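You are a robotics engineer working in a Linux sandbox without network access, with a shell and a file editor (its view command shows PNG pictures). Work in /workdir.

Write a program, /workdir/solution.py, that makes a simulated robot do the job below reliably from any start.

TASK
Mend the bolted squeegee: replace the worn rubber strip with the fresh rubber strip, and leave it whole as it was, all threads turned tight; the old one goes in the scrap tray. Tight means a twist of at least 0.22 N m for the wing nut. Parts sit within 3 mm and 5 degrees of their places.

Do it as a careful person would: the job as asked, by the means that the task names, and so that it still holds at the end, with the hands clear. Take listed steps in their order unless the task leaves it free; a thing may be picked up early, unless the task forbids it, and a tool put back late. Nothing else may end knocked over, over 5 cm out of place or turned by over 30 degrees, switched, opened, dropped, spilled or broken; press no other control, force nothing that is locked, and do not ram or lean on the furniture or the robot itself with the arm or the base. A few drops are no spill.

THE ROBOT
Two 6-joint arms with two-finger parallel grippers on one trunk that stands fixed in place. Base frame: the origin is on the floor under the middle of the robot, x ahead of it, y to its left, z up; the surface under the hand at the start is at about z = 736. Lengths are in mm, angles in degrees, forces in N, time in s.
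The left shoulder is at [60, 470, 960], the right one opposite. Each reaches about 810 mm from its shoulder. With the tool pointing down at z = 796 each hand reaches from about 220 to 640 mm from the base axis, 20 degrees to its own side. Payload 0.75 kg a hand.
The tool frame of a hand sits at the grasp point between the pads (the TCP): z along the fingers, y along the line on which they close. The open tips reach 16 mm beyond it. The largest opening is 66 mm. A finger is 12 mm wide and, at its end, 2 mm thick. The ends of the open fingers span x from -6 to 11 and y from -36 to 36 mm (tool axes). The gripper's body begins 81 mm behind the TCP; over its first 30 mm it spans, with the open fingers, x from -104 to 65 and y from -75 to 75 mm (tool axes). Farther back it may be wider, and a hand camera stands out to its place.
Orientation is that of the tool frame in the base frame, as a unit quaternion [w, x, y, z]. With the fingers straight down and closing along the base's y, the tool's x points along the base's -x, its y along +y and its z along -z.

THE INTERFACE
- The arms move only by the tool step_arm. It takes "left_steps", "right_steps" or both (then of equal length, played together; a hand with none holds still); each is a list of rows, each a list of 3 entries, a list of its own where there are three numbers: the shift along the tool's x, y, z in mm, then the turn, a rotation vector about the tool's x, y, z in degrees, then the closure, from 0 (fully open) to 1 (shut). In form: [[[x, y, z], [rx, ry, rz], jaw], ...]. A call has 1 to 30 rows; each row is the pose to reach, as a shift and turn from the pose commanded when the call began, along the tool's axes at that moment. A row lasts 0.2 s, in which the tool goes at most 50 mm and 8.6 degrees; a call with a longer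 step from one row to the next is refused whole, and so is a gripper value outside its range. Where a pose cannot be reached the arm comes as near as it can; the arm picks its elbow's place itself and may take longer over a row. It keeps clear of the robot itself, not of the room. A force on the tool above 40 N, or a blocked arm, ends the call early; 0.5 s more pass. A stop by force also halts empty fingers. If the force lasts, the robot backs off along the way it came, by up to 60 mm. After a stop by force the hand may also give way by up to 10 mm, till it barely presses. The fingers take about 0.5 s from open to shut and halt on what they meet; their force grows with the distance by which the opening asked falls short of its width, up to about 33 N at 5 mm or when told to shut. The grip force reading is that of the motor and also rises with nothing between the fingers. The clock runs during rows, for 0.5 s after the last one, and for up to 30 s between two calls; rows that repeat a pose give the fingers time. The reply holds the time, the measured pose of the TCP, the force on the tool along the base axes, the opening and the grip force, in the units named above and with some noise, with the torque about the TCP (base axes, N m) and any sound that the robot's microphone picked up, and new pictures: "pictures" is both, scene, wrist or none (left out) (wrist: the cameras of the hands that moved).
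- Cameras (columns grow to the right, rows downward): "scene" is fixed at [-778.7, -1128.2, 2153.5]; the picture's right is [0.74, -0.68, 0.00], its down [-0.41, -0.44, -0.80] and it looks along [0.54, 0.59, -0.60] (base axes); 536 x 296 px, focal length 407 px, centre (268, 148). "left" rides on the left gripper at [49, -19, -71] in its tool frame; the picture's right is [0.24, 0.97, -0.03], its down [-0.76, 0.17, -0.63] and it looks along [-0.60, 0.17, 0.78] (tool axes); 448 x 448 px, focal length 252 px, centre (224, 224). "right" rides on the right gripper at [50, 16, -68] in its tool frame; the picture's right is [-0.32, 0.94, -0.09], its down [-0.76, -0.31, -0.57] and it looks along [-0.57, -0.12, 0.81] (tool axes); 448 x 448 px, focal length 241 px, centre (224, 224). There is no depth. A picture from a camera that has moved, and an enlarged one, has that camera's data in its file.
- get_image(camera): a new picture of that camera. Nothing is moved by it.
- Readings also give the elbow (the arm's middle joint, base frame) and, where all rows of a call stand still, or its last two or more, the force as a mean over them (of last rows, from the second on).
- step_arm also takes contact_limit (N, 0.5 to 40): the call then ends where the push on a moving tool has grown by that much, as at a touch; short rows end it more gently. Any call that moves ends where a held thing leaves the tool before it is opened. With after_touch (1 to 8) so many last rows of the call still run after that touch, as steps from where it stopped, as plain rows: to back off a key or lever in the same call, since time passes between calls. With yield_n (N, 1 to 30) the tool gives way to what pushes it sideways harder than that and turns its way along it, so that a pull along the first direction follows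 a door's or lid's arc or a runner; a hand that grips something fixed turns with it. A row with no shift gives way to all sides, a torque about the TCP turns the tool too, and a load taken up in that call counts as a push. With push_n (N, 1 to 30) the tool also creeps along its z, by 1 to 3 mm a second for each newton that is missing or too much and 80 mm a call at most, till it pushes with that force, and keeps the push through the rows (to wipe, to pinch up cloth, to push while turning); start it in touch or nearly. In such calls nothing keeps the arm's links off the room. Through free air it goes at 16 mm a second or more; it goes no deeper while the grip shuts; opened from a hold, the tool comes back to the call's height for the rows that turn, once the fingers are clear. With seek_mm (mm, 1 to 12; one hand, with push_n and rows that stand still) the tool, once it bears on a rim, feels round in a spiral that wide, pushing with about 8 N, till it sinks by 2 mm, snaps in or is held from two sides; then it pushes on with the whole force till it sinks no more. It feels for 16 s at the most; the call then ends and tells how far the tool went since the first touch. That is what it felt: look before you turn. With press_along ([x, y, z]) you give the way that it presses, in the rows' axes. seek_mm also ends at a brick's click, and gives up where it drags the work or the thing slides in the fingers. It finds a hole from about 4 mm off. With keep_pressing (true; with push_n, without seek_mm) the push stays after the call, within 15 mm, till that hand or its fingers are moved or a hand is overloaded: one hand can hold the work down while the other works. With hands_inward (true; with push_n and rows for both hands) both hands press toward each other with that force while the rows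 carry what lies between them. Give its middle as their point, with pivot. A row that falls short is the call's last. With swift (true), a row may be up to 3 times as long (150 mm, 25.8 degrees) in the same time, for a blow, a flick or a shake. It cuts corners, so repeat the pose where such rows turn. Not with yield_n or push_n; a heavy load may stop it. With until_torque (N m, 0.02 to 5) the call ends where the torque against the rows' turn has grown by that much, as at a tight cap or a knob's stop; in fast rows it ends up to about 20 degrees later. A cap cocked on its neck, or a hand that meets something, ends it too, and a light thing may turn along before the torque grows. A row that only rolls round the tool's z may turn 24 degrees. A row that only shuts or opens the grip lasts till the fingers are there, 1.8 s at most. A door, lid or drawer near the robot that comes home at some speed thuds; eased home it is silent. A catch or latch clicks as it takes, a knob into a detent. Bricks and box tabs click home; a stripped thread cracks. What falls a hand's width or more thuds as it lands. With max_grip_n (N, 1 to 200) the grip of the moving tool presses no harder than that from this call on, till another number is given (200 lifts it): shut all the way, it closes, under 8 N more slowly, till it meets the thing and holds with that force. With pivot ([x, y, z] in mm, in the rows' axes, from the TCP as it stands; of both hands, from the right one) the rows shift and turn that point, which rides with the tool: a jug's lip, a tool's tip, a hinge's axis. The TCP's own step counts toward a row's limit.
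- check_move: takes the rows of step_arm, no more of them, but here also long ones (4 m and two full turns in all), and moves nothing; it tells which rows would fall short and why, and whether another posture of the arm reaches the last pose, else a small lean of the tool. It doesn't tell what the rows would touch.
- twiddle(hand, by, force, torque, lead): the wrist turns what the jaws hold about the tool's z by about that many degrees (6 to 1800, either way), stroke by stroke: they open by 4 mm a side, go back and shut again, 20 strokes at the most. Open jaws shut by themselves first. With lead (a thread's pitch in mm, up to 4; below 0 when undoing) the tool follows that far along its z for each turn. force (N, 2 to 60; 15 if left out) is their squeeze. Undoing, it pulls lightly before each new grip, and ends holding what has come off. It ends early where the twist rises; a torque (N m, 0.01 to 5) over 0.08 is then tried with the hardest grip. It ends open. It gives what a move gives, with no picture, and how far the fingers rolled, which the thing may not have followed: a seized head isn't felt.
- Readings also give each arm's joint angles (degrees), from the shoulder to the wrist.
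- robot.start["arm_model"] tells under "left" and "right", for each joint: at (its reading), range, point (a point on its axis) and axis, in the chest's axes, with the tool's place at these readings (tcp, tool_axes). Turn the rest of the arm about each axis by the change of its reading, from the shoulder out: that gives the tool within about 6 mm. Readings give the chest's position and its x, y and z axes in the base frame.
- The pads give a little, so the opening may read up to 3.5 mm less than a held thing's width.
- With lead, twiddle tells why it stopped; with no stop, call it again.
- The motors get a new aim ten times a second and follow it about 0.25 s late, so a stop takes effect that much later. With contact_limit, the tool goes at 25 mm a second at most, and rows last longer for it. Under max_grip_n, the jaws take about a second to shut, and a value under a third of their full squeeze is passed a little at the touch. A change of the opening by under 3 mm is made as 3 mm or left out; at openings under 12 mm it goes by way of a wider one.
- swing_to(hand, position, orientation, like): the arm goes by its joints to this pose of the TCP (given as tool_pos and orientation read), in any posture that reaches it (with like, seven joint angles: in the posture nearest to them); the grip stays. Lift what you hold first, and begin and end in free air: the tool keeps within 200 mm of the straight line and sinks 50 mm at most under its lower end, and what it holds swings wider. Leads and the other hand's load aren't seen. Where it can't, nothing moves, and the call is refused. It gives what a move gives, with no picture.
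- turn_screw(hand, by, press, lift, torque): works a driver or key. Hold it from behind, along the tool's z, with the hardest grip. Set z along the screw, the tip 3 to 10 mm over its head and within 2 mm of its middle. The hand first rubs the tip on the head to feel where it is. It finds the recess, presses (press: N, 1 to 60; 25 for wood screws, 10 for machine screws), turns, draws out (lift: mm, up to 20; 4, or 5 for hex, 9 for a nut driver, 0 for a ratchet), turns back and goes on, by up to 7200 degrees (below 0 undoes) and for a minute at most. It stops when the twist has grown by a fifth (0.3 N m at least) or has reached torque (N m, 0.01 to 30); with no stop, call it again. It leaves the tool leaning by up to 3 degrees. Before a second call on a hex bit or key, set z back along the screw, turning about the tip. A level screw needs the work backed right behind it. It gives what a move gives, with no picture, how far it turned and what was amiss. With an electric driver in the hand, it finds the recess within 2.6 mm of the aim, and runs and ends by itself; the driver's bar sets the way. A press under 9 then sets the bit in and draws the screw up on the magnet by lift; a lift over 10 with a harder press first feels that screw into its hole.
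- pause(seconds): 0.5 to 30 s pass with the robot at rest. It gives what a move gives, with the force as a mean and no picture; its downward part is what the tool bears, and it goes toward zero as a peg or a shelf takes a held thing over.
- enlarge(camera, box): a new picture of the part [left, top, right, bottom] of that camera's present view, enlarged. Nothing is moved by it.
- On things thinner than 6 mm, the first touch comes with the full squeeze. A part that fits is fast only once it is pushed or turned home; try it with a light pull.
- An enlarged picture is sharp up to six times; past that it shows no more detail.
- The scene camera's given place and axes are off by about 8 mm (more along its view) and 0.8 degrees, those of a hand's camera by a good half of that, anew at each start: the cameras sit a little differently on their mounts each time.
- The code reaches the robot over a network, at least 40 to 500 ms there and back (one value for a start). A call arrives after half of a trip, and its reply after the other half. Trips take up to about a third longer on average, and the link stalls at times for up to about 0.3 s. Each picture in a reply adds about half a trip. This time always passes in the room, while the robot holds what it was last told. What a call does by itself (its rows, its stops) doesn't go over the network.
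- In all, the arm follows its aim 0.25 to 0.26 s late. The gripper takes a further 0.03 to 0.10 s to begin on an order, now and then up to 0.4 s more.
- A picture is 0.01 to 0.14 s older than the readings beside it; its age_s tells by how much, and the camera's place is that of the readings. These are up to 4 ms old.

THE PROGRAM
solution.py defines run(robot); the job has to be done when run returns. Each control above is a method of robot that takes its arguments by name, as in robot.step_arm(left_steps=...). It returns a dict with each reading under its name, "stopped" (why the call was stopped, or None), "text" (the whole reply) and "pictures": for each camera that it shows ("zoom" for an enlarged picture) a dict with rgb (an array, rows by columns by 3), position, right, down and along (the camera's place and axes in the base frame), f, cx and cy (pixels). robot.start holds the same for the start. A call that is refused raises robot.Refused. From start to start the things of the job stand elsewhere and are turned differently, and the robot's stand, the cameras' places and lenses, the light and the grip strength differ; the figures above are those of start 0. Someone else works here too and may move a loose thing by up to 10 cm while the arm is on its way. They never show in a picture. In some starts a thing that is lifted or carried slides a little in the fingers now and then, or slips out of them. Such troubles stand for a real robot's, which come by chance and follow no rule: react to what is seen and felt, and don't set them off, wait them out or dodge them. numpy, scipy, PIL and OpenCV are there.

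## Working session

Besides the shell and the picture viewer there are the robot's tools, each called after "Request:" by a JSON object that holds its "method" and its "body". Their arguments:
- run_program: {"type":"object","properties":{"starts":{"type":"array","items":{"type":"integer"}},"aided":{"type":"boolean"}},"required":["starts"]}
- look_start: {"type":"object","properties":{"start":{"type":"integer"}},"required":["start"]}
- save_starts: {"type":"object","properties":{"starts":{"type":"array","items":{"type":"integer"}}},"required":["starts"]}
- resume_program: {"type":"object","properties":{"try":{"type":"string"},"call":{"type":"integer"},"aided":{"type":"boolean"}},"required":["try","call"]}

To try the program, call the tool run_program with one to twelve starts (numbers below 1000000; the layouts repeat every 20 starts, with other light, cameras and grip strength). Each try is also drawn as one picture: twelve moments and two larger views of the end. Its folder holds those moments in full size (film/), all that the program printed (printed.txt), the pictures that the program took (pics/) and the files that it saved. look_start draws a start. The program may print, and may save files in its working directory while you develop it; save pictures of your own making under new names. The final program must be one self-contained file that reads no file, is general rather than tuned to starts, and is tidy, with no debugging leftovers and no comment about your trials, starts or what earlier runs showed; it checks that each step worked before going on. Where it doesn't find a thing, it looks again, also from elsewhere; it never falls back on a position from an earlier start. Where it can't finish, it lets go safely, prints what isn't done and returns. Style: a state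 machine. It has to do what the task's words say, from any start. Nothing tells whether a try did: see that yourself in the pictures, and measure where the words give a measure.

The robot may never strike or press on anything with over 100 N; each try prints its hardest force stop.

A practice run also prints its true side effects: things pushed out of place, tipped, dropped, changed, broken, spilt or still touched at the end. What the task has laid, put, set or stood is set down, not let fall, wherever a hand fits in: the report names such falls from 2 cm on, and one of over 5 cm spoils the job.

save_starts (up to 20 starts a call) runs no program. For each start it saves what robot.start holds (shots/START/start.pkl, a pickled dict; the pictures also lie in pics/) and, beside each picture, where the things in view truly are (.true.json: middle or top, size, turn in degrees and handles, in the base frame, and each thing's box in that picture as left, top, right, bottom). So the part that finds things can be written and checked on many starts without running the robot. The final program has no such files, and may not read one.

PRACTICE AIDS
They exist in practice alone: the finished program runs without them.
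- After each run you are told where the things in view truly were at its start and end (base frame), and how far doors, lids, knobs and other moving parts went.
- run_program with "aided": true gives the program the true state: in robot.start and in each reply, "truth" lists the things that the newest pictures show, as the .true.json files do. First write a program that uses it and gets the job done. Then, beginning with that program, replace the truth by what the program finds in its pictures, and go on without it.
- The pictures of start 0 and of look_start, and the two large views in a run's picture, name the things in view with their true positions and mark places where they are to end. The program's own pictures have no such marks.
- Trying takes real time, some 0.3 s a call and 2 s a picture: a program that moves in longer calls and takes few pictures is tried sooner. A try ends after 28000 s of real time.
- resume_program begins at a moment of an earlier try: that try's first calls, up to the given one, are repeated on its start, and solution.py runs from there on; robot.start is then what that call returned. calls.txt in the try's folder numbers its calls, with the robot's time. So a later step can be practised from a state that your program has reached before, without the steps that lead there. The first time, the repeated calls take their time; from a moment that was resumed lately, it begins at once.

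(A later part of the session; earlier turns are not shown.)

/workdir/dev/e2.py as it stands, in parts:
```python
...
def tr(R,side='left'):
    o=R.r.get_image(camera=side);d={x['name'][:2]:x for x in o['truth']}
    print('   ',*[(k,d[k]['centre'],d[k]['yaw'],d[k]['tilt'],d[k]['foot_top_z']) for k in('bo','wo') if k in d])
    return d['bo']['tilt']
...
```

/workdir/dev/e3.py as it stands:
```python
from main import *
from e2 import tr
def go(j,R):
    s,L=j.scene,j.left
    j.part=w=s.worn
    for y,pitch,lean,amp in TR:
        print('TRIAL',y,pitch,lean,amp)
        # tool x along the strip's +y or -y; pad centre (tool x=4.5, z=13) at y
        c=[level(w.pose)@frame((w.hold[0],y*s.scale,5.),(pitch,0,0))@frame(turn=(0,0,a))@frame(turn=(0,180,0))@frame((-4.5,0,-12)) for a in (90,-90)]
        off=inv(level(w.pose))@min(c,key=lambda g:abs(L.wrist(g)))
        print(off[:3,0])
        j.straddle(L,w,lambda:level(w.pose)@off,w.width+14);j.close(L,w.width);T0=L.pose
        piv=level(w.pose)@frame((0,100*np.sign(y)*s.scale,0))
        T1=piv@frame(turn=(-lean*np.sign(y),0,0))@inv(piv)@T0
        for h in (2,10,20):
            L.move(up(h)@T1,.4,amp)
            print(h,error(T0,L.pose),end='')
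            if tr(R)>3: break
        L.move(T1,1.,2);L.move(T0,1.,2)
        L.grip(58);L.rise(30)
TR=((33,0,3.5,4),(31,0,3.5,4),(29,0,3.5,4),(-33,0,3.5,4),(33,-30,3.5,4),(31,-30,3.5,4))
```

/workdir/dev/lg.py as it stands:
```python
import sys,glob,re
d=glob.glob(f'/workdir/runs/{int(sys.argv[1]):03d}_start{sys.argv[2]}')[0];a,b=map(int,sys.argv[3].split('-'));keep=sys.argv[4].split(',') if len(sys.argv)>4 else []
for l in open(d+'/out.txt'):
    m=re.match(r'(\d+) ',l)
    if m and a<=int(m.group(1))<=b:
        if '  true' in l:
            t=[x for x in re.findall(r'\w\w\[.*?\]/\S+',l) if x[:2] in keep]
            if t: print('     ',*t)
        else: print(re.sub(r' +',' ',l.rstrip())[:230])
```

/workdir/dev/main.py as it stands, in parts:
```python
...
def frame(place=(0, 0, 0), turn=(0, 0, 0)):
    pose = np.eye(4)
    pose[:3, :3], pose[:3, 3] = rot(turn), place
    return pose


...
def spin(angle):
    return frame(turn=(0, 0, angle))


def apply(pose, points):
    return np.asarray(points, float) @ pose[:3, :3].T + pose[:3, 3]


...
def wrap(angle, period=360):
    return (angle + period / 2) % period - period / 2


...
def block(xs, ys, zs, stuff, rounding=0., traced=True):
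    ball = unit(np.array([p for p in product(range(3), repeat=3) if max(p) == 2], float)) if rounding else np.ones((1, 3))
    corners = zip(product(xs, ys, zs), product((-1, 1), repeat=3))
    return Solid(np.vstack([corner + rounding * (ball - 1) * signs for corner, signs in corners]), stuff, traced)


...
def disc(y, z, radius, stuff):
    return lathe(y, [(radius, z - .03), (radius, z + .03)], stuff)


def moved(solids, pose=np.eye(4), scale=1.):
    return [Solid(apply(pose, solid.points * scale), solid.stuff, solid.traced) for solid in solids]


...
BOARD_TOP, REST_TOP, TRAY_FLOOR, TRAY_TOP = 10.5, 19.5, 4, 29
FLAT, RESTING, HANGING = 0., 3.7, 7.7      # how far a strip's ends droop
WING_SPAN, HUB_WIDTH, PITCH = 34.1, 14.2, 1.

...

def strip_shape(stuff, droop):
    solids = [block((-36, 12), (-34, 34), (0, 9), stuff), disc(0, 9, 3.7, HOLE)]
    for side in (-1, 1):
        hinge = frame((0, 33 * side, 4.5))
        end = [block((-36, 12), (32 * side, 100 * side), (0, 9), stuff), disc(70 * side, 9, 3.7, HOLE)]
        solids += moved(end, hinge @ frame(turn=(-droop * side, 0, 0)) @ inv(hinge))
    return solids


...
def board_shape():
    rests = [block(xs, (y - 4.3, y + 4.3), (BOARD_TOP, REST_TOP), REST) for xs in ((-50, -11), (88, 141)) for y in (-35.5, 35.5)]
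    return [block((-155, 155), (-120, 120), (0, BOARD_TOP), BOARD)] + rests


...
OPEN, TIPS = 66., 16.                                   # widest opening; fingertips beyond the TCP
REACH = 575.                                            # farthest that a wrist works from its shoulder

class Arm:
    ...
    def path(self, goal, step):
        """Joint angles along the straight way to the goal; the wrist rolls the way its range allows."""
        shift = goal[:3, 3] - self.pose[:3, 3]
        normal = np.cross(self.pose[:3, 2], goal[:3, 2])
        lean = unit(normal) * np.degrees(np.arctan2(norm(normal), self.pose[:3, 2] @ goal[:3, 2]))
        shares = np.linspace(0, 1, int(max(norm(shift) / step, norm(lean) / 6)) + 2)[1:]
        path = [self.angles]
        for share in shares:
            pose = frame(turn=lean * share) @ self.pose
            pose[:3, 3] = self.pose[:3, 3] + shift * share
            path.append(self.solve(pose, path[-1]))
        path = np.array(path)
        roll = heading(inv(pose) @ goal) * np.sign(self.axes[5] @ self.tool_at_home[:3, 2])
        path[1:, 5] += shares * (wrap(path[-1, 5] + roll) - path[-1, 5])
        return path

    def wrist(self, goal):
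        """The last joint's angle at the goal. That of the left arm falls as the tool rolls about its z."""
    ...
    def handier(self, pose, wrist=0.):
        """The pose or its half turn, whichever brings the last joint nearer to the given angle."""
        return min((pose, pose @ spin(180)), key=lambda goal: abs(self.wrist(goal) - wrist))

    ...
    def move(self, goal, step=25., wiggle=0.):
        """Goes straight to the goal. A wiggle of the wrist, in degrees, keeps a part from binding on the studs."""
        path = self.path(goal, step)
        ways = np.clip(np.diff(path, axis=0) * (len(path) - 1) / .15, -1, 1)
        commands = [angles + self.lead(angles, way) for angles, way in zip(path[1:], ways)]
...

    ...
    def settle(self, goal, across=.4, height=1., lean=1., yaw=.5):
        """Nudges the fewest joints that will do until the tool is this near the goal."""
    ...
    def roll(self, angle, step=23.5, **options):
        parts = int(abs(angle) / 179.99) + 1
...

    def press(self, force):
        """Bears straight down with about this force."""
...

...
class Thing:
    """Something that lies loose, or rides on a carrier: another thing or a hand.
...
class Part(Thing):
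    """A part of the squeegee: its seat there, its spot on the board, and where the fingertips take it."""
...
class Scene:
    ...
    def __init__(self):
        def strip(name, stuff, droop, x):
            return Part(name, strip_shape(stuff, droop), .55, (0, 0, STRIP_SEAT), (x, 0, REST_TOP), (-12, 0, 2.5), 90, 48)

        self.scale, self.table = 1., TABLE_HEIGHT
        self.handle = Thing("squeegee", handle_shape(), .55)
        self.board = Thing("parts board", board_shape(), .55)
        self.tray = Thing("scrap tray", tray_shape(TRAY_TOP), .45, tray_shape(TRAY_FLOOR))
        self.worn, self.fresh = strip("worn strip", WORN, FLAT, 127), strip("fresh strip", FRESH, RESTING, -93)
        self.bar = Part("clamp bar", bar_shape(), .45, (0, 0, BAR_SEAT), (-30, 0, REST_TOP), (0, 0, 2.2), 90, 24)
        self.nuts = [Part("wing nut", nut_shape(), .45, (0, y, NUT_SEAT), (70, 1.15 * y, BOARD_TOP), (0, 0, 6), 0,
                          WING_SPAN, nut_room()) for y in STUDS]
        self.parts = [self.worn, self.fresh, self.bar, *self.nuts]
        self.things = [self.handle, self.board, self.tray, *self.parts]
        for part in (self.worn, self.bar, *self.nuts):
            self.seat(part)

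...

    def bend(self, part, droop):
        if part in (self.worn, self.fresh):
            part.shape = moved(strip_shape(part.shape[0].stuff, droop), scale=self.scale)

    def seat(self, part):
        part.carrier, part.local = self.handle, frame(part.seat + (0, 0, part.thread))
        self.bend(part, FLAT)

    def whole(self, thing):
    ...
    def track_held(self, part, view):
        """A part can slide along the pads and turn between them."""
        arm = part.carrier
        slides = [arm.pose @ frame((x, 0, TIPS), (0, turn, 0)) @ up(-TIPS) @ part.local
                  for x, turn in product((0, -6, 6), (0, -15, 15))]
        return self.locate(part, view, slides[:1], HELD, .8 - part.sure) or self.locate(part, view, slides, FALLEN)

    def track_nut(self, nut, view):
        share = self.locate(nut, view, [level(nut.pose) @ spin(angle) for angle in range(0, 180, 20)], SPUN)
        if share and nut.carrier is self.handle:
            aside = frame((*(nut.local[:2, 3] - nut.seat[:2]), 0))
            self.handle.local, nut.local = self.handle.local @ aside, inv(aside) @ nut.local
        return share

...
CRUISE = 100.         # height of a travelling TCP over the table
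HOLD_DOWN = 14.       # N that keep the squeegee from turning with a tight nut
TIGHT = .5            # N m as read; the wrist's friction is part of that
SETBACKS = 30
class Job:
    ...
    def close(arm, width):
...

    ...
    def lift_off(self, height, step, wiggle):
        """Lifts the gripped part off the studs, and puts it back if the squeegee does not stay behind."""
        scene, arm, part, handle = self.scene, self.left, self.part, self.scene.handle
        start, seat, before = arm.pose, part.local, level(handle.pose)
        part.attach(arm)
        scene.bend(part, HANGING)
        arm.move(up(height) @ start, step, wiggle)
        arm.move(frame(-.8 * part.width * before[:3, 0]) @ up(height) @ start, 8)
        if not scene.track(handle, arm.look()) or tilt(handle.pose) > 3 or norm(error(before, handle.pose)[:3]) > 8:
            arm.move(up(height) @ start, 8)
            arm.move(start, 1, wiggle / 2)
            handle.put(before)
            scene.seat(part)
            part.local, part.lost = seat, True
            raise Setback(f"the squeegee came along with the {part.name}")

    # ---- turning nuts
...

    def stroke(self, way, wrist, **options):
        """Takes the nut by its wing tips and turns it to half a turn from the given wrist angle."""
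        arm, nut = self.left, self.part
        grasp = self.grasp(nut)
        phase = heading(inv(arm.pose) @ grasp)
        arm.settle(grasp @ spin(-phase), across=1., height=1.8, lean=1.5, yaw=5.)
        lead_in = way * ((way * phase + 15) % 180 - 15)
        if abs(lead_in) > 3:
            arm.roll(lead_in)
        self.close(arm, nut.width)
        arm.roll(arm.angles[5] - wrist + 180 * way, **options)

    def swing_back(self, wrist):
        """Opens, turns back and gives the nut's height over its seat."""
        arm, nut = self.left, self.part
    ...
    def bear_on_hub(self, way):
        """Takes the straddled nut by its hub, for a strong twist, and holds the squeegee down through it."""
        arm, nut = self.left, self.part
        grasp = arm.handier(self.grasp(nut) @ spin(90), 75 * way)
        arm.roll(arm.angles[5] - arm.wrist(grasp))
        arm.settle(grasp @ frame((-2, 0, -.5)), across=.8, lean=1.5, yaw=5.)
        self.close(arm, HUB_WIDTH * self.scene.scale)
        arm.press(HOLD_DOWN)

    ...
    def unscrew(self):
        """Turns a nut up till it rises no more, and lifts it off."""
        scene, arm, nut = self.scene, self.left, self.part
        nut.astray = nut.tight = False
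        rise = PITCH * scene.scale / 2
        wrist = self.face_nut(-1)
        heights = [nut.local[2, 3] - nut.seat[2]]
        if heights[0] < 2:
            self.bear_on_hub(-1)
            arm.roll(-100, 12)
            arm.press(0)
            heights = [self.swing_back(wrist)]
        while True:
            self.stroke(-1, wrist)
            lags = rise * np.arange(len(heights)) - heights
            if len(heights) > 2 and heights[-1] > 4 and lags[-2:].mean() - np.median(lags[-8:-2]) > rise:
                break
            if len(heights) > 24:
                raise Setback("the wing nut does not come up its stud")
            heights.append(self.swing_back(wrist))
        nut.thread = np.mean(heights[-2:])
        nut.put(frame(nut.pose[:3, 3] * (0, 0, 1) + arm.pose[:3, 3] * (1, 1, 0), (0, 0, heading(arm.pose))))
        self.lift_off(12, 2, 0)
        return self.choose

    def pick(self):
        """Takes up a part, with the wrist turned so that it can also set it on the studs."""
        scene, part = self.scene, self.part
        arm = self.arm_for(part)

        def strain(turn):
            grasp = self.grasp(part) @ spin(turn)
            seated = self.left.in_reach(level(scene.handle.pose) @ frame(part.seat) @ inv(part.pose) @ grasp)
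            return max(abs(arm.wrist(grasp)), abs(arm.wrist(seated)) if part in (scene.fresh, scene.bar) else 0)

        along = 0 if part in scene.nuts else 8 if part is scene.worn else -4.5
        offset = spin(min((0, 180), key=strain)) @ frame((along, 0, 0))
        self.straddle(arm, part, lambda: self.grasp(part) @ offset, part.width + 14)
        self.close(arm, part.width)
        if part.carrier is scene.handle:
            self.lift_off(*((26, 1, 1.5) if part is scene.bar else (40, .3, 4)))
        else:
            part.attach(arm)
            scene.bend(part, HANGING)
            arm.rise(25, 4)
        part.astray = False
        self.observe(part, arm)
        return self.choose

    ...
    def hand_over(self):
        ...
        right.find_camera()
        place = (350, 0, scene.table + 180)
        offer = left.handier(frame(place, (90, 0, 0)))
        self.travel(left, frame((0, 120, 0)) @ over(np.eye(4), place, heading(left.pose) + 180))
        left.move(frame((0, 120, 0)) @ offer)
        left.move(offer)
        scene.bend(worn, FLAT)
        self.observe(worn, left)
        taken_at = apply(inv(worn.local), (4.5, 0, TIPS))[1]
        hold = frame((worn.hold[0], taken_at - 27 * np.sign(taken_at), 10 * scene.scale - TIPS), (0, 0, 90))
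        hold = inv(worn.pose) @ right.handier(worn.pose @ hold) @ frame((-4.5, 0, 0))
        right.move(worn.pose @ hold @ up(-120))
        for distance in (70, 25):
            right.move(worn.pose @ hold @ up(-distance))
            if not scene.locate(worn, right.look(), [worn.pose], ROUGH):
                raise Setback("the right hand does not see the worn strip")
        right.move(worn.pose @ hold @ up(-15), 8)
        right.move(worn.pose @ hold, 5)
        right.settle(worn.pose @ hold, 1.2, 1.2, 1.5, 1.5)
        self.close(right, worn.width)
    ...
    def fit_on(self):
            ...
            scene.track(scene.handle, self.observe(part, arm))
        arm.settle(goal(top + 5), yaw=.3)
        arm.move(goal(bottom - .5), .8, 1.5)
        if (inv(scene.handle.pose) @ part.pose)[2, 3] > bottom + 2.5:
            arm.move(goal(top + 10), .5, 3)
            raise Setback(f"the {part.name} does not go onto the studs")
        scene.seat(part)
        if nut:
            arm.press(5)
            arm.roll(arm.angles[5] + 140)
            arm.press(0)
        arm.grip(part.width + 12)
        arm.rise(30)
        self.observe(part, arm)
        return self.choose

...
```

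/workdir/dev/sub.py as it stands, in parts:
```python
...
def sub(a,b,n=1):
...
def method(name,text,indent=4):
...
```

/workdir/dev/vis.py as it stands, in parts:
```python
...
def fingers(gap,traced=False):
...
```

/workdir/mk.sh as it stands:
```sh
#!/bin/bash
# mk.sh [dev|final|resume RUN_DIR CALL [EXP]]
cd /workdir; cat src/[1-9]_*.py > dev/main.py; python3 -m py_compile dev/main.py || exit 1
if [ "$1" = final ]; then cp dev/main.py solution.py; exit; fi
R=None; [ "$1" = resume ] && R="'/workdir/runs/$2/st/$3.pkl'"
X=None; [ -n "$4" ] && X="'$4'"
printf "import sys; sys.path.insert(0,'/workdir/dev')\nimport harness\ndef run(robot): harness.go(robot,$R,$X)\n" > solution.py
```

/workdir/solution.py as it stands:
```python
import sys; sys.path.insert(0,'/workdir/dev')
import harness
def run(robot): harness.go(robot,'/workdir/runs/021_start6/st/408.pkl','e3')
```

```bash
cd /workdir && python3 - <<'E'
import sys; sys.path.insert(0,'dev')
from sub import *
method('strip_shape','''
def strip_shape(stuff, droops):
    solids = [block((-36, 12), (-BEND - 1, BEND + 1), (0, 9), stuff), disc(0, 9, 3.7, HOLE)]
    for side, droop in zip((-1, 1), droops):
        hinge = frame((0, BEND * side, 4.5))
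        end = [block((-36, 12), sorted(((BEND - 1) * side, 100 * side)), (0, 9), stuff), disc(70 * side, 9, 3.7, HOLE)]
        solids += moved(end, hinge @ frame(turn=(-droop * side, 0, 0)) @ inv(hinge))
    return solids
''',0)
sub('''FLAT, RESTING, HANGING = 0., 3.7, 7.7      # how far a strip's ends droop
''','''BEND = 33                                  # how far from its middle a strip bends
FLAT, RESTING, HANGING = 0., 3.7, 7.7      # how far its ends droop
''')
sub('''        def strip(name, stuff, droop, x):
            return Part(name, strip_shape(stuff, droop), .55, (0, 0, STRIP_SEAT), (x, 0, REST_TOP), (-12, 0, 2.5), 90, 48)
''','''        def strip(name, stuff, droop, x, y):
            return Part(name, strip_shape(stuff, [droop] * 2), .55, (0, 0, STRIP_SEAT), (x, 0, REST_TOP), (-12, y, 2), 90, 48)
''')
sub('''        self.worn, self.fresh = strip("worn strip", WORN, FLAT, 127), strip("fresh strip", FRESH, RESTING, -93)
''','''        self.worn = strip("worn strip", WORN, FLAT, 127, BEND - 2.5)
        self.fresh = strip("fresh strip", FRESH, RESTING, -93, 0)
''')
method('bend','''
    def bend(self, part, droop):
        """Lets a strip's ends droop, but for one whose bend is between the fingers."""
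        if part in (self.worn, self.fresh):
            taken_at = apply(inv(part.local), PAD)[1] / self.scale if isinstance(part.carrier, Arm) else 0
            droops = [droop * (taken_at * side < BEND - 7) for side in (-1, 1)]
            part.shape = moved(strip_shape(part.shape[0].stuff, droops), scale=self.scale)
''')
sub('''REACH = 575. ''','''PAD = np.array([4.5, 0, 13])                            # where a pad bears on a flat part
REACH = 575. ''')
sub('BOARD_TOP), (0, 0, 6), 0,','BOARD_TOP), (0, 0, 8.5), 0,')
sub('arm.settle(grasp @ frame((-2, 0, -.5))','arm.settle(grasp @ frame((-2, 0, 2))')
sub('for angle in range(0, 180, 20)], SPUN)','for angle in range(-80, 81, 20)], SPUN)')
sub('''        path[1:, 5] += shares * (wrap(path[-1, 5] + roll) - path[-1, 5])
        return path
''','''        path[1:, 5] += shares * (wrap(path[-1, 5] + roll) - path[-1, 5])
        finer = np.linspace(0, 1, max(len(path), int(abs(path[-1, 5] - path[0, 5]) / 24)))
        return np.transpose([np.interp(finer, np.r_[0, shares], joint) for joint in path.T])
''')
sub('self.board = Thing("parts board", board_shape(), .55)','self.board = Thing("parts board", board_shape(), .4)')
sub('HELD, .8 - part.sure)','HELD, .72 - part.sure)')
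sub('arm.roll(-100, 12)','arm.roll(-120, 12)')
sub('''        along = 0 if part in scene.nuts else 8 if part is scene.worn else -4.5
        offset = spin(min((0, 180), key=strain)) @ frame((along, 0, 0))
''','''        offset = spin(min((0, 180), key=strain)) @ frame((0 if part in scene.nuts else -PAD[0], 0, 0))
''')
sub('''            self.lift_off(*((26, 1, 1.5) if part is scene.bar else (40, .3, 4)))''','''            self.lift_off(*((26, 1, 1.5) if part is scene.bar else (36, .4, 4)))''')
sub('''        scene.bend(part, HANGING)
        arm.move(up(height) @ start, step, wiggle)
        arm.move(frame(-.8 * part.width * before[:3, 0]) @ up(height) @ start, 8)
''','''        scene.bend(part, HANGING)
        top = up(height) @ start
        if part is scene.worn:
            # The strip leans, so that its drooping end does not bind on the stud.
            tip = part.pose @ frame((0, 100 * scene.scale, 0))
            top = tip @ frame(turn=(-HANGING / 2, 0, 0)) @ inv(tip) @ start
            arm.move(top, step, wiggle)
            top = up(height) @ top
        arm.move(top, step, wiggle)
        arm.move(frame(-.8 * part.width * before[:3, 0]) @ top, 8)
''')
sub('''            arm.move(up(height) @ start, 8)
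''','''            arm.move(top, 8)
''')
sub('''        taken_at = apply(inv(worn.local), (4.5, 0, TIPS))[1]
        hold = frame((worn.hold[0], taken_at - 27 * np.sign(taken_at), 10 * scene.scale - TIPS), (0, 0, 90))
        hold = inv(worn.pose) @ right.handier(worn.pose @ hold) @ frame((-4.5, 0, 0))
''','''        taken_at = apply(inv(worn.local), PAD)[1]
        hold = frame((worn.hold[0], taken_at - 28 * np.sign(taken_at), 10 * scene.scale - TIPS), (0, 0, 90))
        hold = inv(worn.pose) @ right.handier(worn.pose @ hold) @ frame((-PAD[0], 0, 0))
''')
E
python3 dev/lg.py 21 0 935-966 wi | cut -c1-170 | tail -40
```

```text
      wi[299, 168, 776]/-8/0 wi[369, 154, 776]/159/0 wi[504, 351, 758]/84/0
936 SEE squeegee 0.93 [372.1 157.2 733.4] h 79.3 d [-0.8 0.5 0.1 0.3 -0.1 -0.3]
936 SEE wing nut 0.91 [371.9 157.7 762.9] h -111.3 d [-0.2 0.6 -0.3 0. -0. 6.5] loc [ 0.6 0.3 29.5]
936 === STATE pick wing nut
937 l move [372.6 156.8 833.7] err [-0.8 -0. -1.7 -0. 0.2 -0.2] q5 139
939 l move [504.7 356.6 833.7] err [-0.3 -0.3 1.4 -0. -0. 0.1] q5 7
940 l move [504.7 356.6 796.5] err [ 0.8 -0.5 1.5 -0.1 -0.6 0. ] q5 7
      wi[299, 168, 776]/-8/0 wi[369, 154, 776]/159/0 wi[504, 351, 758]/84/0
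941 SEE wing nut 0.90 [504.7 356.7 744.2] h 174.3 d [ 0. 0.2 -0.2 -0. -0. -0.1]
942 l move [504.7 356.7 786.3] err [-0.1 -0.3 0.9 -0. -0.2 -0. ] q5 7
943 l move [504.7 356.7 766.3] err [ 0.6 -0.6 1.2 -0.1 -0.2 -0.1] q5 7
      wi[299, 168, 776]/-8/0 wi[369, 154, 776]/159/0 wi[504, 351, 758]/84/0
944 SEE wing nut 0.86 [505. 356.7 744.5] h 175.2 d [ 0.2 -0.1 0.3 0. 0. 0.8]
945 l settle 1 [ 0.4 0.2 -0.1 0.1 -0.1 -0. ]
946 l grip 0 33.3
947 l move [504.5 356.5 791.8] err [-0.2 -0.3 -0.1 0.1 0.1 -0.1] q5 8
      wi[299, 168, 776]/-8/0 wi[369, 154, 776]/159/0 wi[504, 352, 783]/84/0
948 SEE wing nut 0.89 [505.1 357.2 769.3] h 174.6 d [-0.1 0.3 -0.3 -0.2 -0.2 -0.7] loc [-0.3 0.5 22.6]
948 === STATE fit_on wing nut
949 l move [504.7 356.8 833.7] err [-0.3 0.3 -0.3 0. -0. -0.1] q5 8
950 l move [442.4 144.6 833.7] err [ 1.1 -0.3 0.3 -0.1 0. -0.1] q5 150
951 l move [442.4 144.6 810.6] err [ 1.1 -0.4 1. -0.1 -0. -0.2] q5 150
      wi[299, 168, 776]/-8/0 wi[369, 154, 776]/159/0 wi[438, 141, 801]/-160/0
952 SEE wing nut 0.91 [440.8 145.1 787. ] h -69.5 d [ 0.1 0. 0. 0.1 -0.8 -0. ] loc [-0.3 0.4 22.6]
      wi[299, 168, 776]/-8/0 wi[369, 154, 776]/159/0 wi[438, 141, 801]/-160/0
953 SEE squeegee 0.75 [372.6 157. 733.5] h 79.7 d [ 0.6 -0.8 0.1 0.2 0.1 0.4]
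954 l move [443.4 144.4 801.7] err [ 0.4 0.4 1.1 -0.2 0.1 0.2] q5 149
959 l settle 5 [-0. -0.1 0. -0.4 0.3 -0.1]
      wi[299, 168, 776]/-8/0 wi[369, 154, 776]/159/0 wi[440, 141, 793]/-159/1
960 SEE wing nut 0.91 [442.7 144.7 779. ] h -69.5 d [-0. 0.1 -0.1 -0.1 -0.2 -0.3] loc [-0.4 0.4 22.7]
960 SEE squeegee 0.74 [372.4 157.2 733.4] h 79.6 d [-0.2 0.1 -0.1 0.2 0.1 -0.1]
      wi[299, 168, 776]/-8/0 wi[369, 154, 776]/159/0 wi[440, 141, 793]/-159/1
961 SEE wing nut 0.90 [442.7 144.7 778.9] h -69.6 d [-0. 0. -0.1 -0. -0.1 -0.1] loc [-0.4 0.4 22.8]
961 SEE squeegee 0.73 [372.4 157.2 733.3] h 79.6 d [-0. 0. -0. 0.2 0.1 0. ]
962 l move [443.3 144.2 791.3] err [-0.9 0.4 -3.8 0.2 0.1 -0.3] q5 150
964 l move [443.3 144.2 806.7] err [-0.3 1. -1.6 0.1 0.2 0.7] q5 149
964 !!! SETBACK fit_on the wing nut does not go onto the studs
964 === STATE recover wing nut
965 r grip 56 55.5
966 r move [ 300. -423. 983.7] err [-0.1 -0.3 0. -0. -0. 0.1] q5 11
```

```bash
cd /workdir && python3 - <<'E'
import sys; sys.path.insert(0,'dev')
from sub import *
sub('''        self.close(arm, nut.width)
        arm.roll(arm.angles[5] - wrist + 180 * way, **options)
''','''        self.close(arm, nut.width)
        arm.press(STEADY)
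        arm.roll(arm.angles[5] - wrist + 180 * way)
        arm.press(0)
''')
sub('def stroke(self, way, wrist, **options):','def stroke(self, way, wrist):')
sub('''HOLD_DOWN = 14.       # N that keep the squeegee from turning with a tight nut
''','''STEADY = 4.           # N that keep the squeegee from turning with a running nut
HOLD_DOWN = 14.       # the same for a tight nut
''')
sub('arm.press(5)','arm.press(STEADY)')
E
./mk.sh dev; echo 10 > dev/limit
```

```text
(no output)
```

Request:
{"method": "run_program", "body": {"starts": [6,14,1,8,16,19], "aided": true}}

```text
start 6: the program ran to its end; ended at 1207 s after 937 calls; force stops 0; side effects: none; picture: runs/024_start6/film.png
truly, at the start (base frame, mm): bolted squeegee middle [411.0, 94.0, 750.0], turned -143.0 degrees; fresh rubber strip middle [405.0, 332.0, 752.0], turned -93.0 degrees; clamp bar middle [394.0, 116.0, 755.0], turned -143.0 degrees; wing nut middle [446.0, 155.0, 770.0], turned 104.0 degrees; wing nut middle [394.0, 116.0, 769.0], turned -64.0 degrees; wing nut middle [342.0, 77.0, 768.0], turned -143.0 degrees; worn rubber strip middle [387.0, 125.0, 747.0], turned -143.0 degrees; scrap top [443.0, -277.0, 735.0], turned -105.0 degrees; scrap tray middle [443.0, -277.0, 746.0], turned -105.0 degrees; squeegee parts board middle [502.0, 327.0, 741.0], turned -93.0 degrees
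truly, at the end (base frame, mm): bolted squeegee middle [407.0, 113.0, 750.0], turned -162.0 degrees; fresh rubber strip middle [394.0, 151.0, 747.0], turned -162.0 degrees; clamp bar middle [398.0, 140.0, 755.0], turned -162.0 degrees; wing nut middle [460.0, 160.0, 768.0], turned 145.0 degrees; wing nut middle [560.0, 249.0, 751.0], turned 86.0 degrees; worn rubber strip middle [442.0, -293.0, 739.0], turned -104.0 degrees; scrap top [443.0, -277.0, 735.0], turned -105.0 degrees; scrap tray middle [443.0, -277.0, 746.0], turned -105.0 degrees; squeegee parts board middle [502.0, 327.0, 741.0], turned -93.0 degrees
652 screw_on: the wing nut is not where it was; 666 screw_on: the wing nut is not where it was; 678 screw_on: the wing nut is not where it was; 692 screw_on: the wing nut is not where it was; 707 screw_on: the wing nut is not where it was; 719 screw_on: the wing nut is not where it was; 733 screw_on: the wing nut is not where it was; 748 screw_on: the wing nut is not where it was; 917 screw_on: the wing nut is not where it was; 932 screw_on: the wing nut is not where it was; Not done: the wing nut is not fast in its place.

start 14: the program ran to its end; ended at 909 s after 649 calls; force stops 0; side effects: none; picture: runs/024_start14/film.png
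truly, at the start (base frame, mm): bolted squeegee middle [352.0, 179.0, 751.0], turned -82.0 degrees; fresh rubber strip middle [237.0, 462.0, 753.0], turned -84.0 degrees; clamp bar middle [324.0, 175.0, 755.0], turned -82.0 degrees; wing nut middle [315.0, 240.0, 771.0], turned -87.0 degrees; wing nut middle [324.0, 175.0, 769.0], turned 62.0 degrees; wing nut middle [334.0, 110.0, 769.0], turned -82.0 degrees; worn rubber strip middle [313.0, 174.0, 747.0], turned -82.0 degrees; scrap top [352.0, -89.0, 736.0], turned -89.0 degrees; scrap tray middle [352.0, -89.0, 746.0], turned -89.0 degrees; squeegee parts board middle [335.0, 472.0, 741.0], turned -84.0 degrees; leaflet middle [643.0, 261.0, 865.0], turned -84.0 degrees
truly, at the end (base frame, mm): bolted squeegee middle [342.0, 183.0, 751.0], turned -82.0 degrees; fresh rubber strip middle [237.0, 462.0, 753.0], turned -84.0 degrees; clamp bar middle [307.0, 470.0, 753.0], turned -84.0 degrees; worn rubber strip middle [348.0, -94.0, 740.0], turned 90.0 degrees; scrap top [352.0, -87.0, 736.0], turned -89.0 degrees; squeegee parts board middle [335.0, 472.0, 741.0], turned -84.0 degrees; leaflet middle [643.0, 261.0, 865.0], turned -84.0 degrees; scrap tray middle [352.0, -87.0, 746.0], turned -89.0 degrees
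170 park: the parts board is not where it was; 596 pick: left hand out of reach, approached as far as ; 602 pick: left hand out of reach, approached as far as ; 608 pick: left hand out of reach, approached as far as ; 614 pick: left hand out of reach, approached as far as ; 620 pick: left hand out of reach, approached as far as ; 626 pick: left hand out of reach, approached as far as ; 632 pick: left hand out of reach, approached as far as ; 638 pick: left hand out of reach, approached as far as ; 644 pick: left hand out of reach, approached as far as ; Not done: the wing nut is not fast in its place.

start 1: the program ran to its end; ended at 1597 s after 852 calls; force stops 0; side effects: sq worn was dropped, not set down; picture: runs/024_start1/film.png
truly, at the start (base frame, mm): bolted squeegee middle [430.0, 34.0, 751.0], turned -126.0 degrees; fresh rubber strip middle [395.0, 336.0, 753.0], turned -94.0 degrees; clamp bar middle [405.0, 53.0, 756.0], turned -126.0 degrees; wing nut middle [448.0, 112.0, 772.0], turned 67.0 degrees; wing nut middle [405.0, 53.0, 772.0], turned -126.0 degrees; wing nut middle [361.0, -7.0, 772.0], turned -7.0 degrees; worn rubber strip middle [394.0, 60.0, 747.0], turned -126.0 degrees; scrap top [469.0, -267.0, 734.0], turned -84.0 degrees; scrap tray middle [469.0, -267.0, 745.0], turned -84.0 degrees; squeegee parts board middle [505.0, 328.0, 741.0], turned -94.0 degrees
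truly, at the end (base frame, mm): bolted squeegee middle [443.0, 40.0, 751.0], turned -127.0 degrees; fresh rubber strip middle [393.0, 338.0, 752.0], turned -94.0 degrees; clamp bar middle [474.0, 331.0, 754.0], turned -93.0 degrees; wing nut middle [584.0, 408.0, 753.0], turned 86.0 degrees; wing nut middle [577.0, 323.0, 753.0], turned 85.0 degrees; wing nut middle [571.0, 238.0, 753.0], turned -94.0 degrees; worn rubber strip middle [445.0, 274.0, 758.0], turned 64.0 degrees; scrap top [469.0, -267.0, 734.0], turned -84.0 degrees; squeegee parts board middle [505.0, 328.0, 741.0], turned -94.0 degrees; scrap tray middle [469.0, -267.0, 745.0], turned -84.0 degrees
587 pick: the squeegee came along with the worn strip; 616 pick: the squeegee came along with the worn strip; 646 pick: the squeegee came along with the worn strip; 675 pick: the squeegee came along with the worn strip; 703 pick: the squeegee came along with the worn strip; 731 pick: the squeegee came along with the worn strip; 762 pick: the squeegee came along with the worn strip; 792 pick: the squeegee came along with the worn strip; Not done: the wing nut is not fast in its place.

start 8: the program ran to its end; ended at 1160 s after 811 calls; force stops 3, the hardest at 43 N; side effects: none; picture: runs/024_start8/film.png
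truly, at the start (base frame, mm): bolted squeegee middle [407.0, 35.0, 755.0], turned -123.0 degrees; fresh rubber strip middle [396.0, 347.0, 757.0], turned -95.0 degrees; clamp bar middle [383.0, 50.0, 760.0], turned -123.0 degrees; wing nut middle [419.0, 106.0, 775.0], turned -159.0 degrees; wing nut middle [383.0, 50.0, 774.0], turned 129.0 degrees; wing nut middle [347.0, -5.0, 775.0], turned 134.0 degrees; worn rubber strip middle [374.0, 57.0, 752.0], turned -123.0 degrees; scrap top [437.0, -241.0, 740.0], turned -112.0 degrees; squeegee parts board middle [495.0, 339.0, 746.0], turned -95.0 degrees; scrap tray middle [437.0, -241.0, 751.0], turned -112.0 degrees
truly, at the end (base frame, mm): bolted squeegee middle [449.0, 343.0, 773.0], turned -94.0 degrees; fresh rubber strip middle [411.0, 345.0, 770.0], turned -94.0 degrees; clamp bar middle [505.0, 335.0, 751.0], turned -95.0 degrees; worn rubber strip middle [432.0, -246.0, 745.0], turned 68.0 degrees; scrap top [434.0, -240.0, 740.0], turned -112.0 degrees; squeegee parts board middle [495.0, 339.0, 746.0], turned -95.0 degrees; scrap tray middle [434.0, -240.0, 751.0], turned -112.0 degrees
594 fit_on: the fresh strip does not go onto the studs; 619 fit_on: the squeegee is not where it was; 786 fit_on: the squeegee is not where it was; 793 fit_on: stopped in row 9 (left hand): the force on th; 799 fit_on: stopped in row 4 (left hand): the force on th; 807 park: stopped in row 9 (left hand): the force on th; Not done: the wing nut is not fast in its place.

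start 16: the program ran to its end; ended at 1450 s after 926 calls; force stops 0; side effects: none; picture: runs/024_start16/film.png
truly, at the start (base frame, mm): bolted squeegee middle [346.0, 265.0, 767.0], turned -66.0 degrees; fresh rubber strip middle [322.0, 541.0, 770.0], turned -85.0 degrees; clamp bar middle [317.0, 252.0, 773.0], turned -65.0 degrees; wing nut middle [286.0, 320.0, 788.0], turned -66.0 degrees; wing nut middle [317.0, 252.0, 789.0], turned -109.0 degrees; wing nut middle [348.0, 183.0, 789.0], turned 130.0 degrees; worn rubber strip middle [305.0, 246.0, 764.0], turned -65.0 degrees; scrap top [445.0, -63.0, 750.0], turned -68.0 degrees; scrap tray middle [445.0, -63.0, 760.0], turned -68.0 degrees; squeegee parts board middle [434.0, 551.0, 757.0], turned -85.0 degrees
truly, at the end (base frame, mm): bolted squeegee middle [337.0, 264.0, 767.0], turned -58.0 degrees; fresh rubber strip middle [322.0, 541.0, 770.0], turned -85.0 degrees; clamp bar middle [397.0, 548.0, 771.0], turned 95.0 degrees; wing nut middle [500.0, 646.0, 769.0], turned -86.0 degrees; wing nut middle [506.0, 558.0, 769.0], turned -86.0 degrees; wing nut middle [515.0, 472.0, 769.0], turned 94.0 degrees; worn rubber strip middle [312.0, 241.0, 781.0], turned -78.0 degrees; scrap top [445.0, -63.0, 750.0], turned -68.0 degrees; squeegee parts board middle [434.0, 551.0, 757.0], turned -85.0 degrees
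564 pick: the squeegee came along with the worn strip; 595 pick: the squeegee came along with the worn strip; 628 pick: the squeegee came along with the worn strip; Not done: the wing nut is not fast in its place.

start 19: the program ran to its end; ended at 1376 s after 801 calls; force stops 0; side effects: none; picture: runs/024_start19/film.png
truly, at the start (base frame, mm): bolted squeegee middle [400.0, 274.0, 762.0], turned -117.0 degrees; fresh rubber strip middle [345.0, 548.0, 764.0], turned -99.0 degrees; clamp bar middle [371.0, 288.0, 767.0], turned -117.0 degrees; wing nut middle [405.0, 355.0, 784.0], turned 30.0 degrees; wing nut middle [371.0, 288.0, 783.0], turned -117.0 degrees; wing nut middle [338.0, 222.0, 783.0], turned -117.0 degrees; worn rubber strip middle [360.0, 294.0, 758.0], turned -117.0 degrees; scrap top [463.0, -79.0, 745.0], turned -108.0 degrees; scrap tray middle [463.0, -79.0, 755.0], turned -108.0 degrees; squeegee parts board middle [456.0, 531.0, 751.0], turned -99.0 degrees
truly, at the end (base frame, mm): bolted squeegee middle [384.0, 255.0, 762.0], turned -109.0 degrees; fresh rubber strip middle [345.0, 548.0, 764.0], turned -99.0 degrees; clamp bar middle [422.0, 535.0, 765.0], turned 81.0 degrees; wing nut middle [541.0, 607.0, 764.0], turned 82.0 degrees; wing nut middle [528.0, 519.0, 764.0], turned 81.0 degrees; wing nut middle [516.0, 434.0, 764.0], turned 81.0 degrees; worn rubber strip middle [342.0, 270.0, 770.0], turned -109.0 degrees; scrap top [463.0, -79.0, 745.0], turned -108.0 degrees; squeegee parts board middle [456.0, 531.0, 751.0], turned -99.0 degrees; scrap tray middle [463.0, -79.0, 755.0], turned -108.0 degrees
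2 survey: the right hand cannot reach its goal; 545 pick: the squeegee came along with the worn strip; 574 pick: the squeegee came along with the worn strip; 604 pick: the squeegee came along with the worn strip; 639 pick: the squeegee came along with the worn strip; 672 pick: the squeegee came along with the worn strip; 702 pick: the squeegee came along with the worn strip; 734 pick: the squeegee came along with the worn strip; 765 pick: the squeegee came along with the worn strip; 796 pick: the squeegee came along with the worn strip; Not done: the wing nut is not fast in its place.
```

```bash
cd /workdir && python3 dev/lg.py 24 1 568-587 wo,bo | cut -c1-150; echo; python3 dev/lg.py 24 16 550-564 wo,bo | cut -c1-150; echo; python3 dev/lg.py 24 19 530-545 wo,bo | cut -c1-150
```

```text
568 l move [398.3 100.5 828.1] err [ 0.9 -1.3 1.6 0. -0.1 0.1] q5 -80
569 l move [398.3 100.5 789.2] err [ 2.4 -1.8 2.4 -0.4 -0.3 -0.1] q5 -80
      bo[414, 51, 751]/-127/0 wo[379, 78, 747]/-127/0
570 SEE squeegee 0.92 [391.8 71.5 728.4] h -37.2 d [ 0. 0.6 -0. -0. -0.1 -0.1]
571 l move [398.4 101.2 779.1] err [-1.1 0.8 -0.5 0.4 0.2 -0.1] q5 -80
572 l move [398.4 101.2 759.1] err [ 0.3 -1.5 0.3 -0.2 -0.1 -0. ] q5 -80
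      bo[414, 51, 751]/-127/0 wo[379, 78, 747]/-127/0
573 SEE squeegee 0.84 [391.7 71.5 728.3] h -37.2 d [-0.1 0.1 -0.1 -0.1 -0.2 0.1]
574 l settle 1 [ 0.1 -0.3 0.3 0.2 -0.1 -0.2]
575 l grip 0 50.0
576 l move [399.5 103.1 763.9] err [ 0.2 -0.9 -0. 0.1 -0. 0.3] q5 -85
581 l move [399.5 103.1 799.9] err [-1.3 1.9 -3.4 0.4 0.4 -0.4] q5 -84
582 l move [367.2 127.6 799.9] err [-1.3 -0.7 -0.1 0.2 0.1 -0.3] q5 -84
      bo[395, 65, 751]/-138/0 wo[350, 105, 776]/-126/8
583 SEE squeegee 0.15 FAIL [393.1 72.4 728.3] h -36.5 d [1.4 0.8 0. 0. 0. 0.6]
584 l move [399.5 103.1 799.9] err [ 1.3 -0.5 1.6 -0.3 -0.1 0.3] q5 -84
587 l move [398.7 102. 758.8] err [-1.8 1.4 -0. 0.3 0.4 0.1] q5 -80
587 !!! SETBACK pick the squeegee came along with the worn strip
587 === STATE recover worn strip

551 l settle 5 [ 0.3 -0.1 0.3 0.1 0.1 0.2]
552 l grip 0 51.0
553 l move [296.7 267. 779.1] err [ 0.5 -1.1 2.1 -0.2 -0.2 0.5] q5 -32
558 l move [296.7 267. 815.1] err [ 0.4 -0.1 1.9 -0.2 -0.3 0.7] q5 -31
559 l move [258.9 250.6 815.1] err [ 0.5 -1.9 2.7 -0.4 -0.5 -0.2] q5 -22
      bo[304, 252, 775]/-65/9 wo[266, 234, 795]/-65/9
560 SEE squeegee 0.16 FAIL [321.1 245. 743.5] h 22.6 d [ 0.9 -0.4 0.3 0. 0. -0.9]
561 l move [296.7 267. 815.1] err [ 1.8 -0.4 1.9 -0.1 -0.4 0.3] q5 -31
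564 l move [297.3 265.8 773.8] err [-2.2 1. 0.1 0.1 0.2 0. ] q5 -27
564 !!! SETBACK pick the squeegee came along with the worn strip
564 === STATE recover worn strip

      bo[382, 276, 762]/-110/0 wo[340, 292, 758]/-110/0
530 SEE squeegee 0.81 [360. 294.6 740. ] h -18.7 d [ 0.1 -1. -0.8 -0.4 -0.4 -0.2]
531 l move [356.8 325.7 791. ] err [ 0.8 0.4 2.2 0. -0.2 0.2] q5 -81
532 l move [356.8 325.7 771. ] err [-0. 0.8 0.5 0.1 0. -0.2] q5 -81
      bo[382, 276, 762]/-110/0 wo[340, 292, 758]/-110/0
533 SEE squeegee 0.78 [359.8 294.2 739.8] h -18.7 d [-0.2 -0.4 -0.1 -0.3 -0.1 -0. ]
534 l grip 0 50.7
535 l move [357.5 326. 775.8] err [ 2.1 -0.1 1.4 0.1 -0.4 0.4] q5 -90
540 l move [357.5 326. 811.8] err [ 1.3 0.8 1.2 -0.2 -0.3 0.7] q5 -88
541 l move [318.3 339.2 811.8] err [ 1.3 -0.7 1.8 -0. -0.4 -0.4] q5 -88
      bo[341, 294, 768]/-109/7 wo[301, 308, 790]/-109/9
542 SEE squeegee 0.07 FAIL [359.9 294.2 739.8] h -18.5 d [ 0.1 0. -0. 0. -0. 0.2]
543 l move [357.5 326. 811.8] err [ 1.5 0.1 3.6 -0.4 -0.6 0.2] q5 -88
545 l move [357.1 324.6 770.5] err [ 1.7 -0.5 0. -0.1 -0.2 0.1] q5 -81
545 !!! SETBACK pick the squeegee came along with the worn strip
545 === STATE recover worn strip
```

```bash
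cd /workdir && grep "STATE pick worn" runs/024_start16/out.txt | head -2; sed -i 's/^TR=.*/TR=((30.5,0,3.5,0),(30.5,0,3.5,1.5),(28.5,0,3.5,0),(28.5,0,3.5,4),(31,-30,3.5,0),(31,-30,3.5,2),(29,-30,3.5,2),(31,30,3.5,2))/; s/L.move(up(h)@T1,.4,amp)/L.move(up(h)@T1,1.,amp)/' dev/e3.py; sed -i "s/print('   ',\*\[(k,d\[k\]\['centre'\],d\[k\]\['yaw'\],/print('   ',*[(k,/" dev/e2.py; ./mk.sh resume 024_start16 $(grep "STATE pick worn" runs/024_start16/out.txt | head -1 | cut -d' ' -f1) e3
```

```text
538 === STATE pick worn strip
574 === STATE pick worn strip
```

Request:
{"method": "resume_program", "body": {"try": "024_start16", "call": 538, "aided": true}}

```text
start 16: the program ran to its end; ended at 1004 s after 195 calls; force stops 0; side effects: none; picture: runs/025_start16/film.png
truly, at the start (base frame, mm): bolted squeegee middle [346.0, 265.0, 767.0], turned -66.0 degrees; fresh rubber strip middle [322.0, 541.0, 770.0], turned -85.0 degrees; clamp bar middle [317.0, 252.0, 773.0], turned -65.0 degrees; wing nut middle [286.0, 320.0, 788.0], turned -66.0 degrees; wing nut middle [317.0, 252.0, 789.0], turned -109.0 degrees; wing nut middle [348.0, 183.0, 789.0], turned 130.0 degrees; worn rubber strip middle [305.0, 246.0, 764.0], turned -65.0 degrees; scrap top [445.0, -63.0, 750.0], turned -68.0 degrees; scrap tray middle [445.0, -63.0, 760.0], turned -68.0 degrees; squeegee parts board middle [434.0, 551.0, 757.0], turned -85.0 degrees
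truly, at the end (base frame, mm): bolted squeegee middle [366.0, 273.0, 767.0], turned -64.0 degrees; fresh rubber strip middle [322.0, 541.0, 770.0], turned -85.0 degrees; clamp bar middle [397.0, 548.0, 771.0], turned 95.0 degrees; wing nut middle [515.0, 472.0, 769.0], turned 94.0 degrees; worn rubber strip middle [326.0, 253.0, 764.0], turned -64.0 degrees; scrap top [445.0, -63.0, 750.0], turned -68.0 degrees; squeegee parts board middle [434.0, 551.0, 757.0], turned -85.0 degrees; scrap tray middle [445.0, -63.0, 760.0], turned -68.0 degrees; leaflet middle [746.0, 303.0, 879.0], turned -85.0 degrees
709 l move [320.6 264.8 802. ] err [ 1.6  0.2  3.2 -0.1 -0.5
```

```bash
cd /workdir && grep -v "  true\|move\|settle\|SEE\|grip 5" runs/025_start16/out.txt | cut -c1-190 | sed 's/  */ /g'
```

```text
TRIAL 30.5 0 3.5 0
[-0. 1. -0.]
552 l grip 0 51.0
2 [-1.4 1.3 4.6 -2.9 -1.1 -0.2] ('bo', 0, [746.0, 789.0]) ('wo', 4, [758.0, 774.0])
10 [-0.9 2.3 12.5 -3. -1.1 -0. ] ('bo', 0, [746.0, 789.0]) ('wo', 6, [759.0, 782.0])
20 [-0.5 1. 22.4 -3. -0.9 0.3] ('bo', 5, [746.0, 798.0]) ('wo', 8, [768.0, 792.0])
TRIAL 30.5 0 3.5 1.5
[-0. 1. -0.]
573 l grip 0 51.0
2 [-1.1 1.8 4.7 -3.3 -1.2 0. ] ('bo', 0, [746.0, 789.0]) ('wo', 4, [758.0, 775.0])
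10 [ 0.3 -0. 13.3 -3.2 -1.5 0.4] ('bo', 0, [746.0, 789.0]) ('wo', 7, [759.0, 783.0])
20 [-2. 2.8 21.8 -2.5 -0.8 -0.2] ('bo', 4, [746.0, 795.0]) ('wo', 9, [766.0, 792.0])
TRIAL 28.5 0 3.5 0
[-0. 1. -0.]
587 l grip 0 51.0
2 [-1.6 1.4 4.3 -3. -1.3 0. ] ('bo', 0, [746.0, 789.0]) ('wo', 3, [759.0, 774.0])
10 [-0.4 1.4 12.9 -2.9 -1. -0.3] ('bo', 0, [746.0, 789.0]) ('wo', 7, [760.0, 782.0])
20 [-3.2 3.3 21.7 -2.5 -0.8 -0. ] ('bo', 5, [746.0, 798.0]) ('wo', 8, [767.0, 791.0])
TRIAL 28.5 0 3.5 4
[-0. 1. -0.]
604 l grip 0 51.0
2 [-1.8 1.6 5.2 -3. -1.3 -0.6] ('bo', 0, [746.0, 789.0]) ('wo', 4, [759.0, 775.0])
10 [-0.3 0.5 13.8 -3.2 -1.2 -0.5] ('bo', 0, [746.0, 789.0]) ('wo', 7, [760.0, 783.0])
20 [-1.5 1.3 23. -2.9 -1.1 -0.2] ('bo', 5, [746.0, 797.0]) ('wo', 8, [766.0, 792.0])
TRIAL 31 -30 3.5 0
[-0. -0.9 0.5]
630 l grip 0 51.0
2 [-0.9 1.5 4.9 -2.8 -1.6 0.1] ('bo', 0, [746.0, 789.0]) ('wo', 5, [759.0, 776.0])
10 [-1. 2.1 12.6 -2.9 -1.2 0.3] ('bo', 1, [746.0, 790.0]) ('wo', 8, [760.0, 783.0])
20 [-1. 1.4 21.6 -3. -1.2 0.2] ('bo', 2, [746.0, 792.0]) ('wo', 11, [764.0, 793.0])
TRIAL 31 -30 3.5 2
[-0. -0.9 0.5]
653 l grip 0 51.0
2 [-0.9 1.1 6.3 -3.2 -1.5 0.2] ('bo', 0, [746.0, 789.0]) ('wo', 5, [759.0, 777.0])
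10 [ 0.5 1.3 12.7 -2.9 -1.7 -0.1] ('bo', 0, [746.0, 789.0]) ('wo', 7, [759.0, 784.0])
20 [-0.6 2.4 22.4 -2.9 -1.6 -0. ] ('bo', 5, [746.0, 797.0]) ('wo', 9, [766.0, 794.0])
TRIAL 29 -30 3.5 2
[-0. -0.9 0.5]
676 l grip 0 51.2
2 [-1.2 0.7 6.7 -3. -1.4 0.1] ('bo', 0, [746.0, 789.0]) ('wo', 4, [760.0, 780.0])
10 [-0.3 2.7 12. -2.8 -1.5 0. ] ('bo', 2, [746.0, 792.0]) ('wo', 4, [763.0, 785.0])
20 [-1.2 2.1 22.7 -2.8 -0.9 0.6] ('bo', 8, [746.0, 803.0]) ('wo', 4, [772.0, 795.0])
TRIAL 31 30 3.5 2
[-0. 0.9 0.5]
702 l grip 0 51.0
2 [-1.7 1.6 3. -3.2 -1. -0.6] ('bo', 0, [746.0, 789.0]) ('wo', 4, [759.0, 773.0])
10 [-1.3 0.8 12.2 -2.9 -1.3 0.4] ('bo', 0, [746.0, 789.0]) ('wo', 6, [759.0, 783.0])
20 [-2.8 2.3 20.6 -2.7 -1. 0.2] ('bo', 3, [746.0, 794.0]) ('wo', 9, [764.0, 791.0])
END cpu 2.632931438
```

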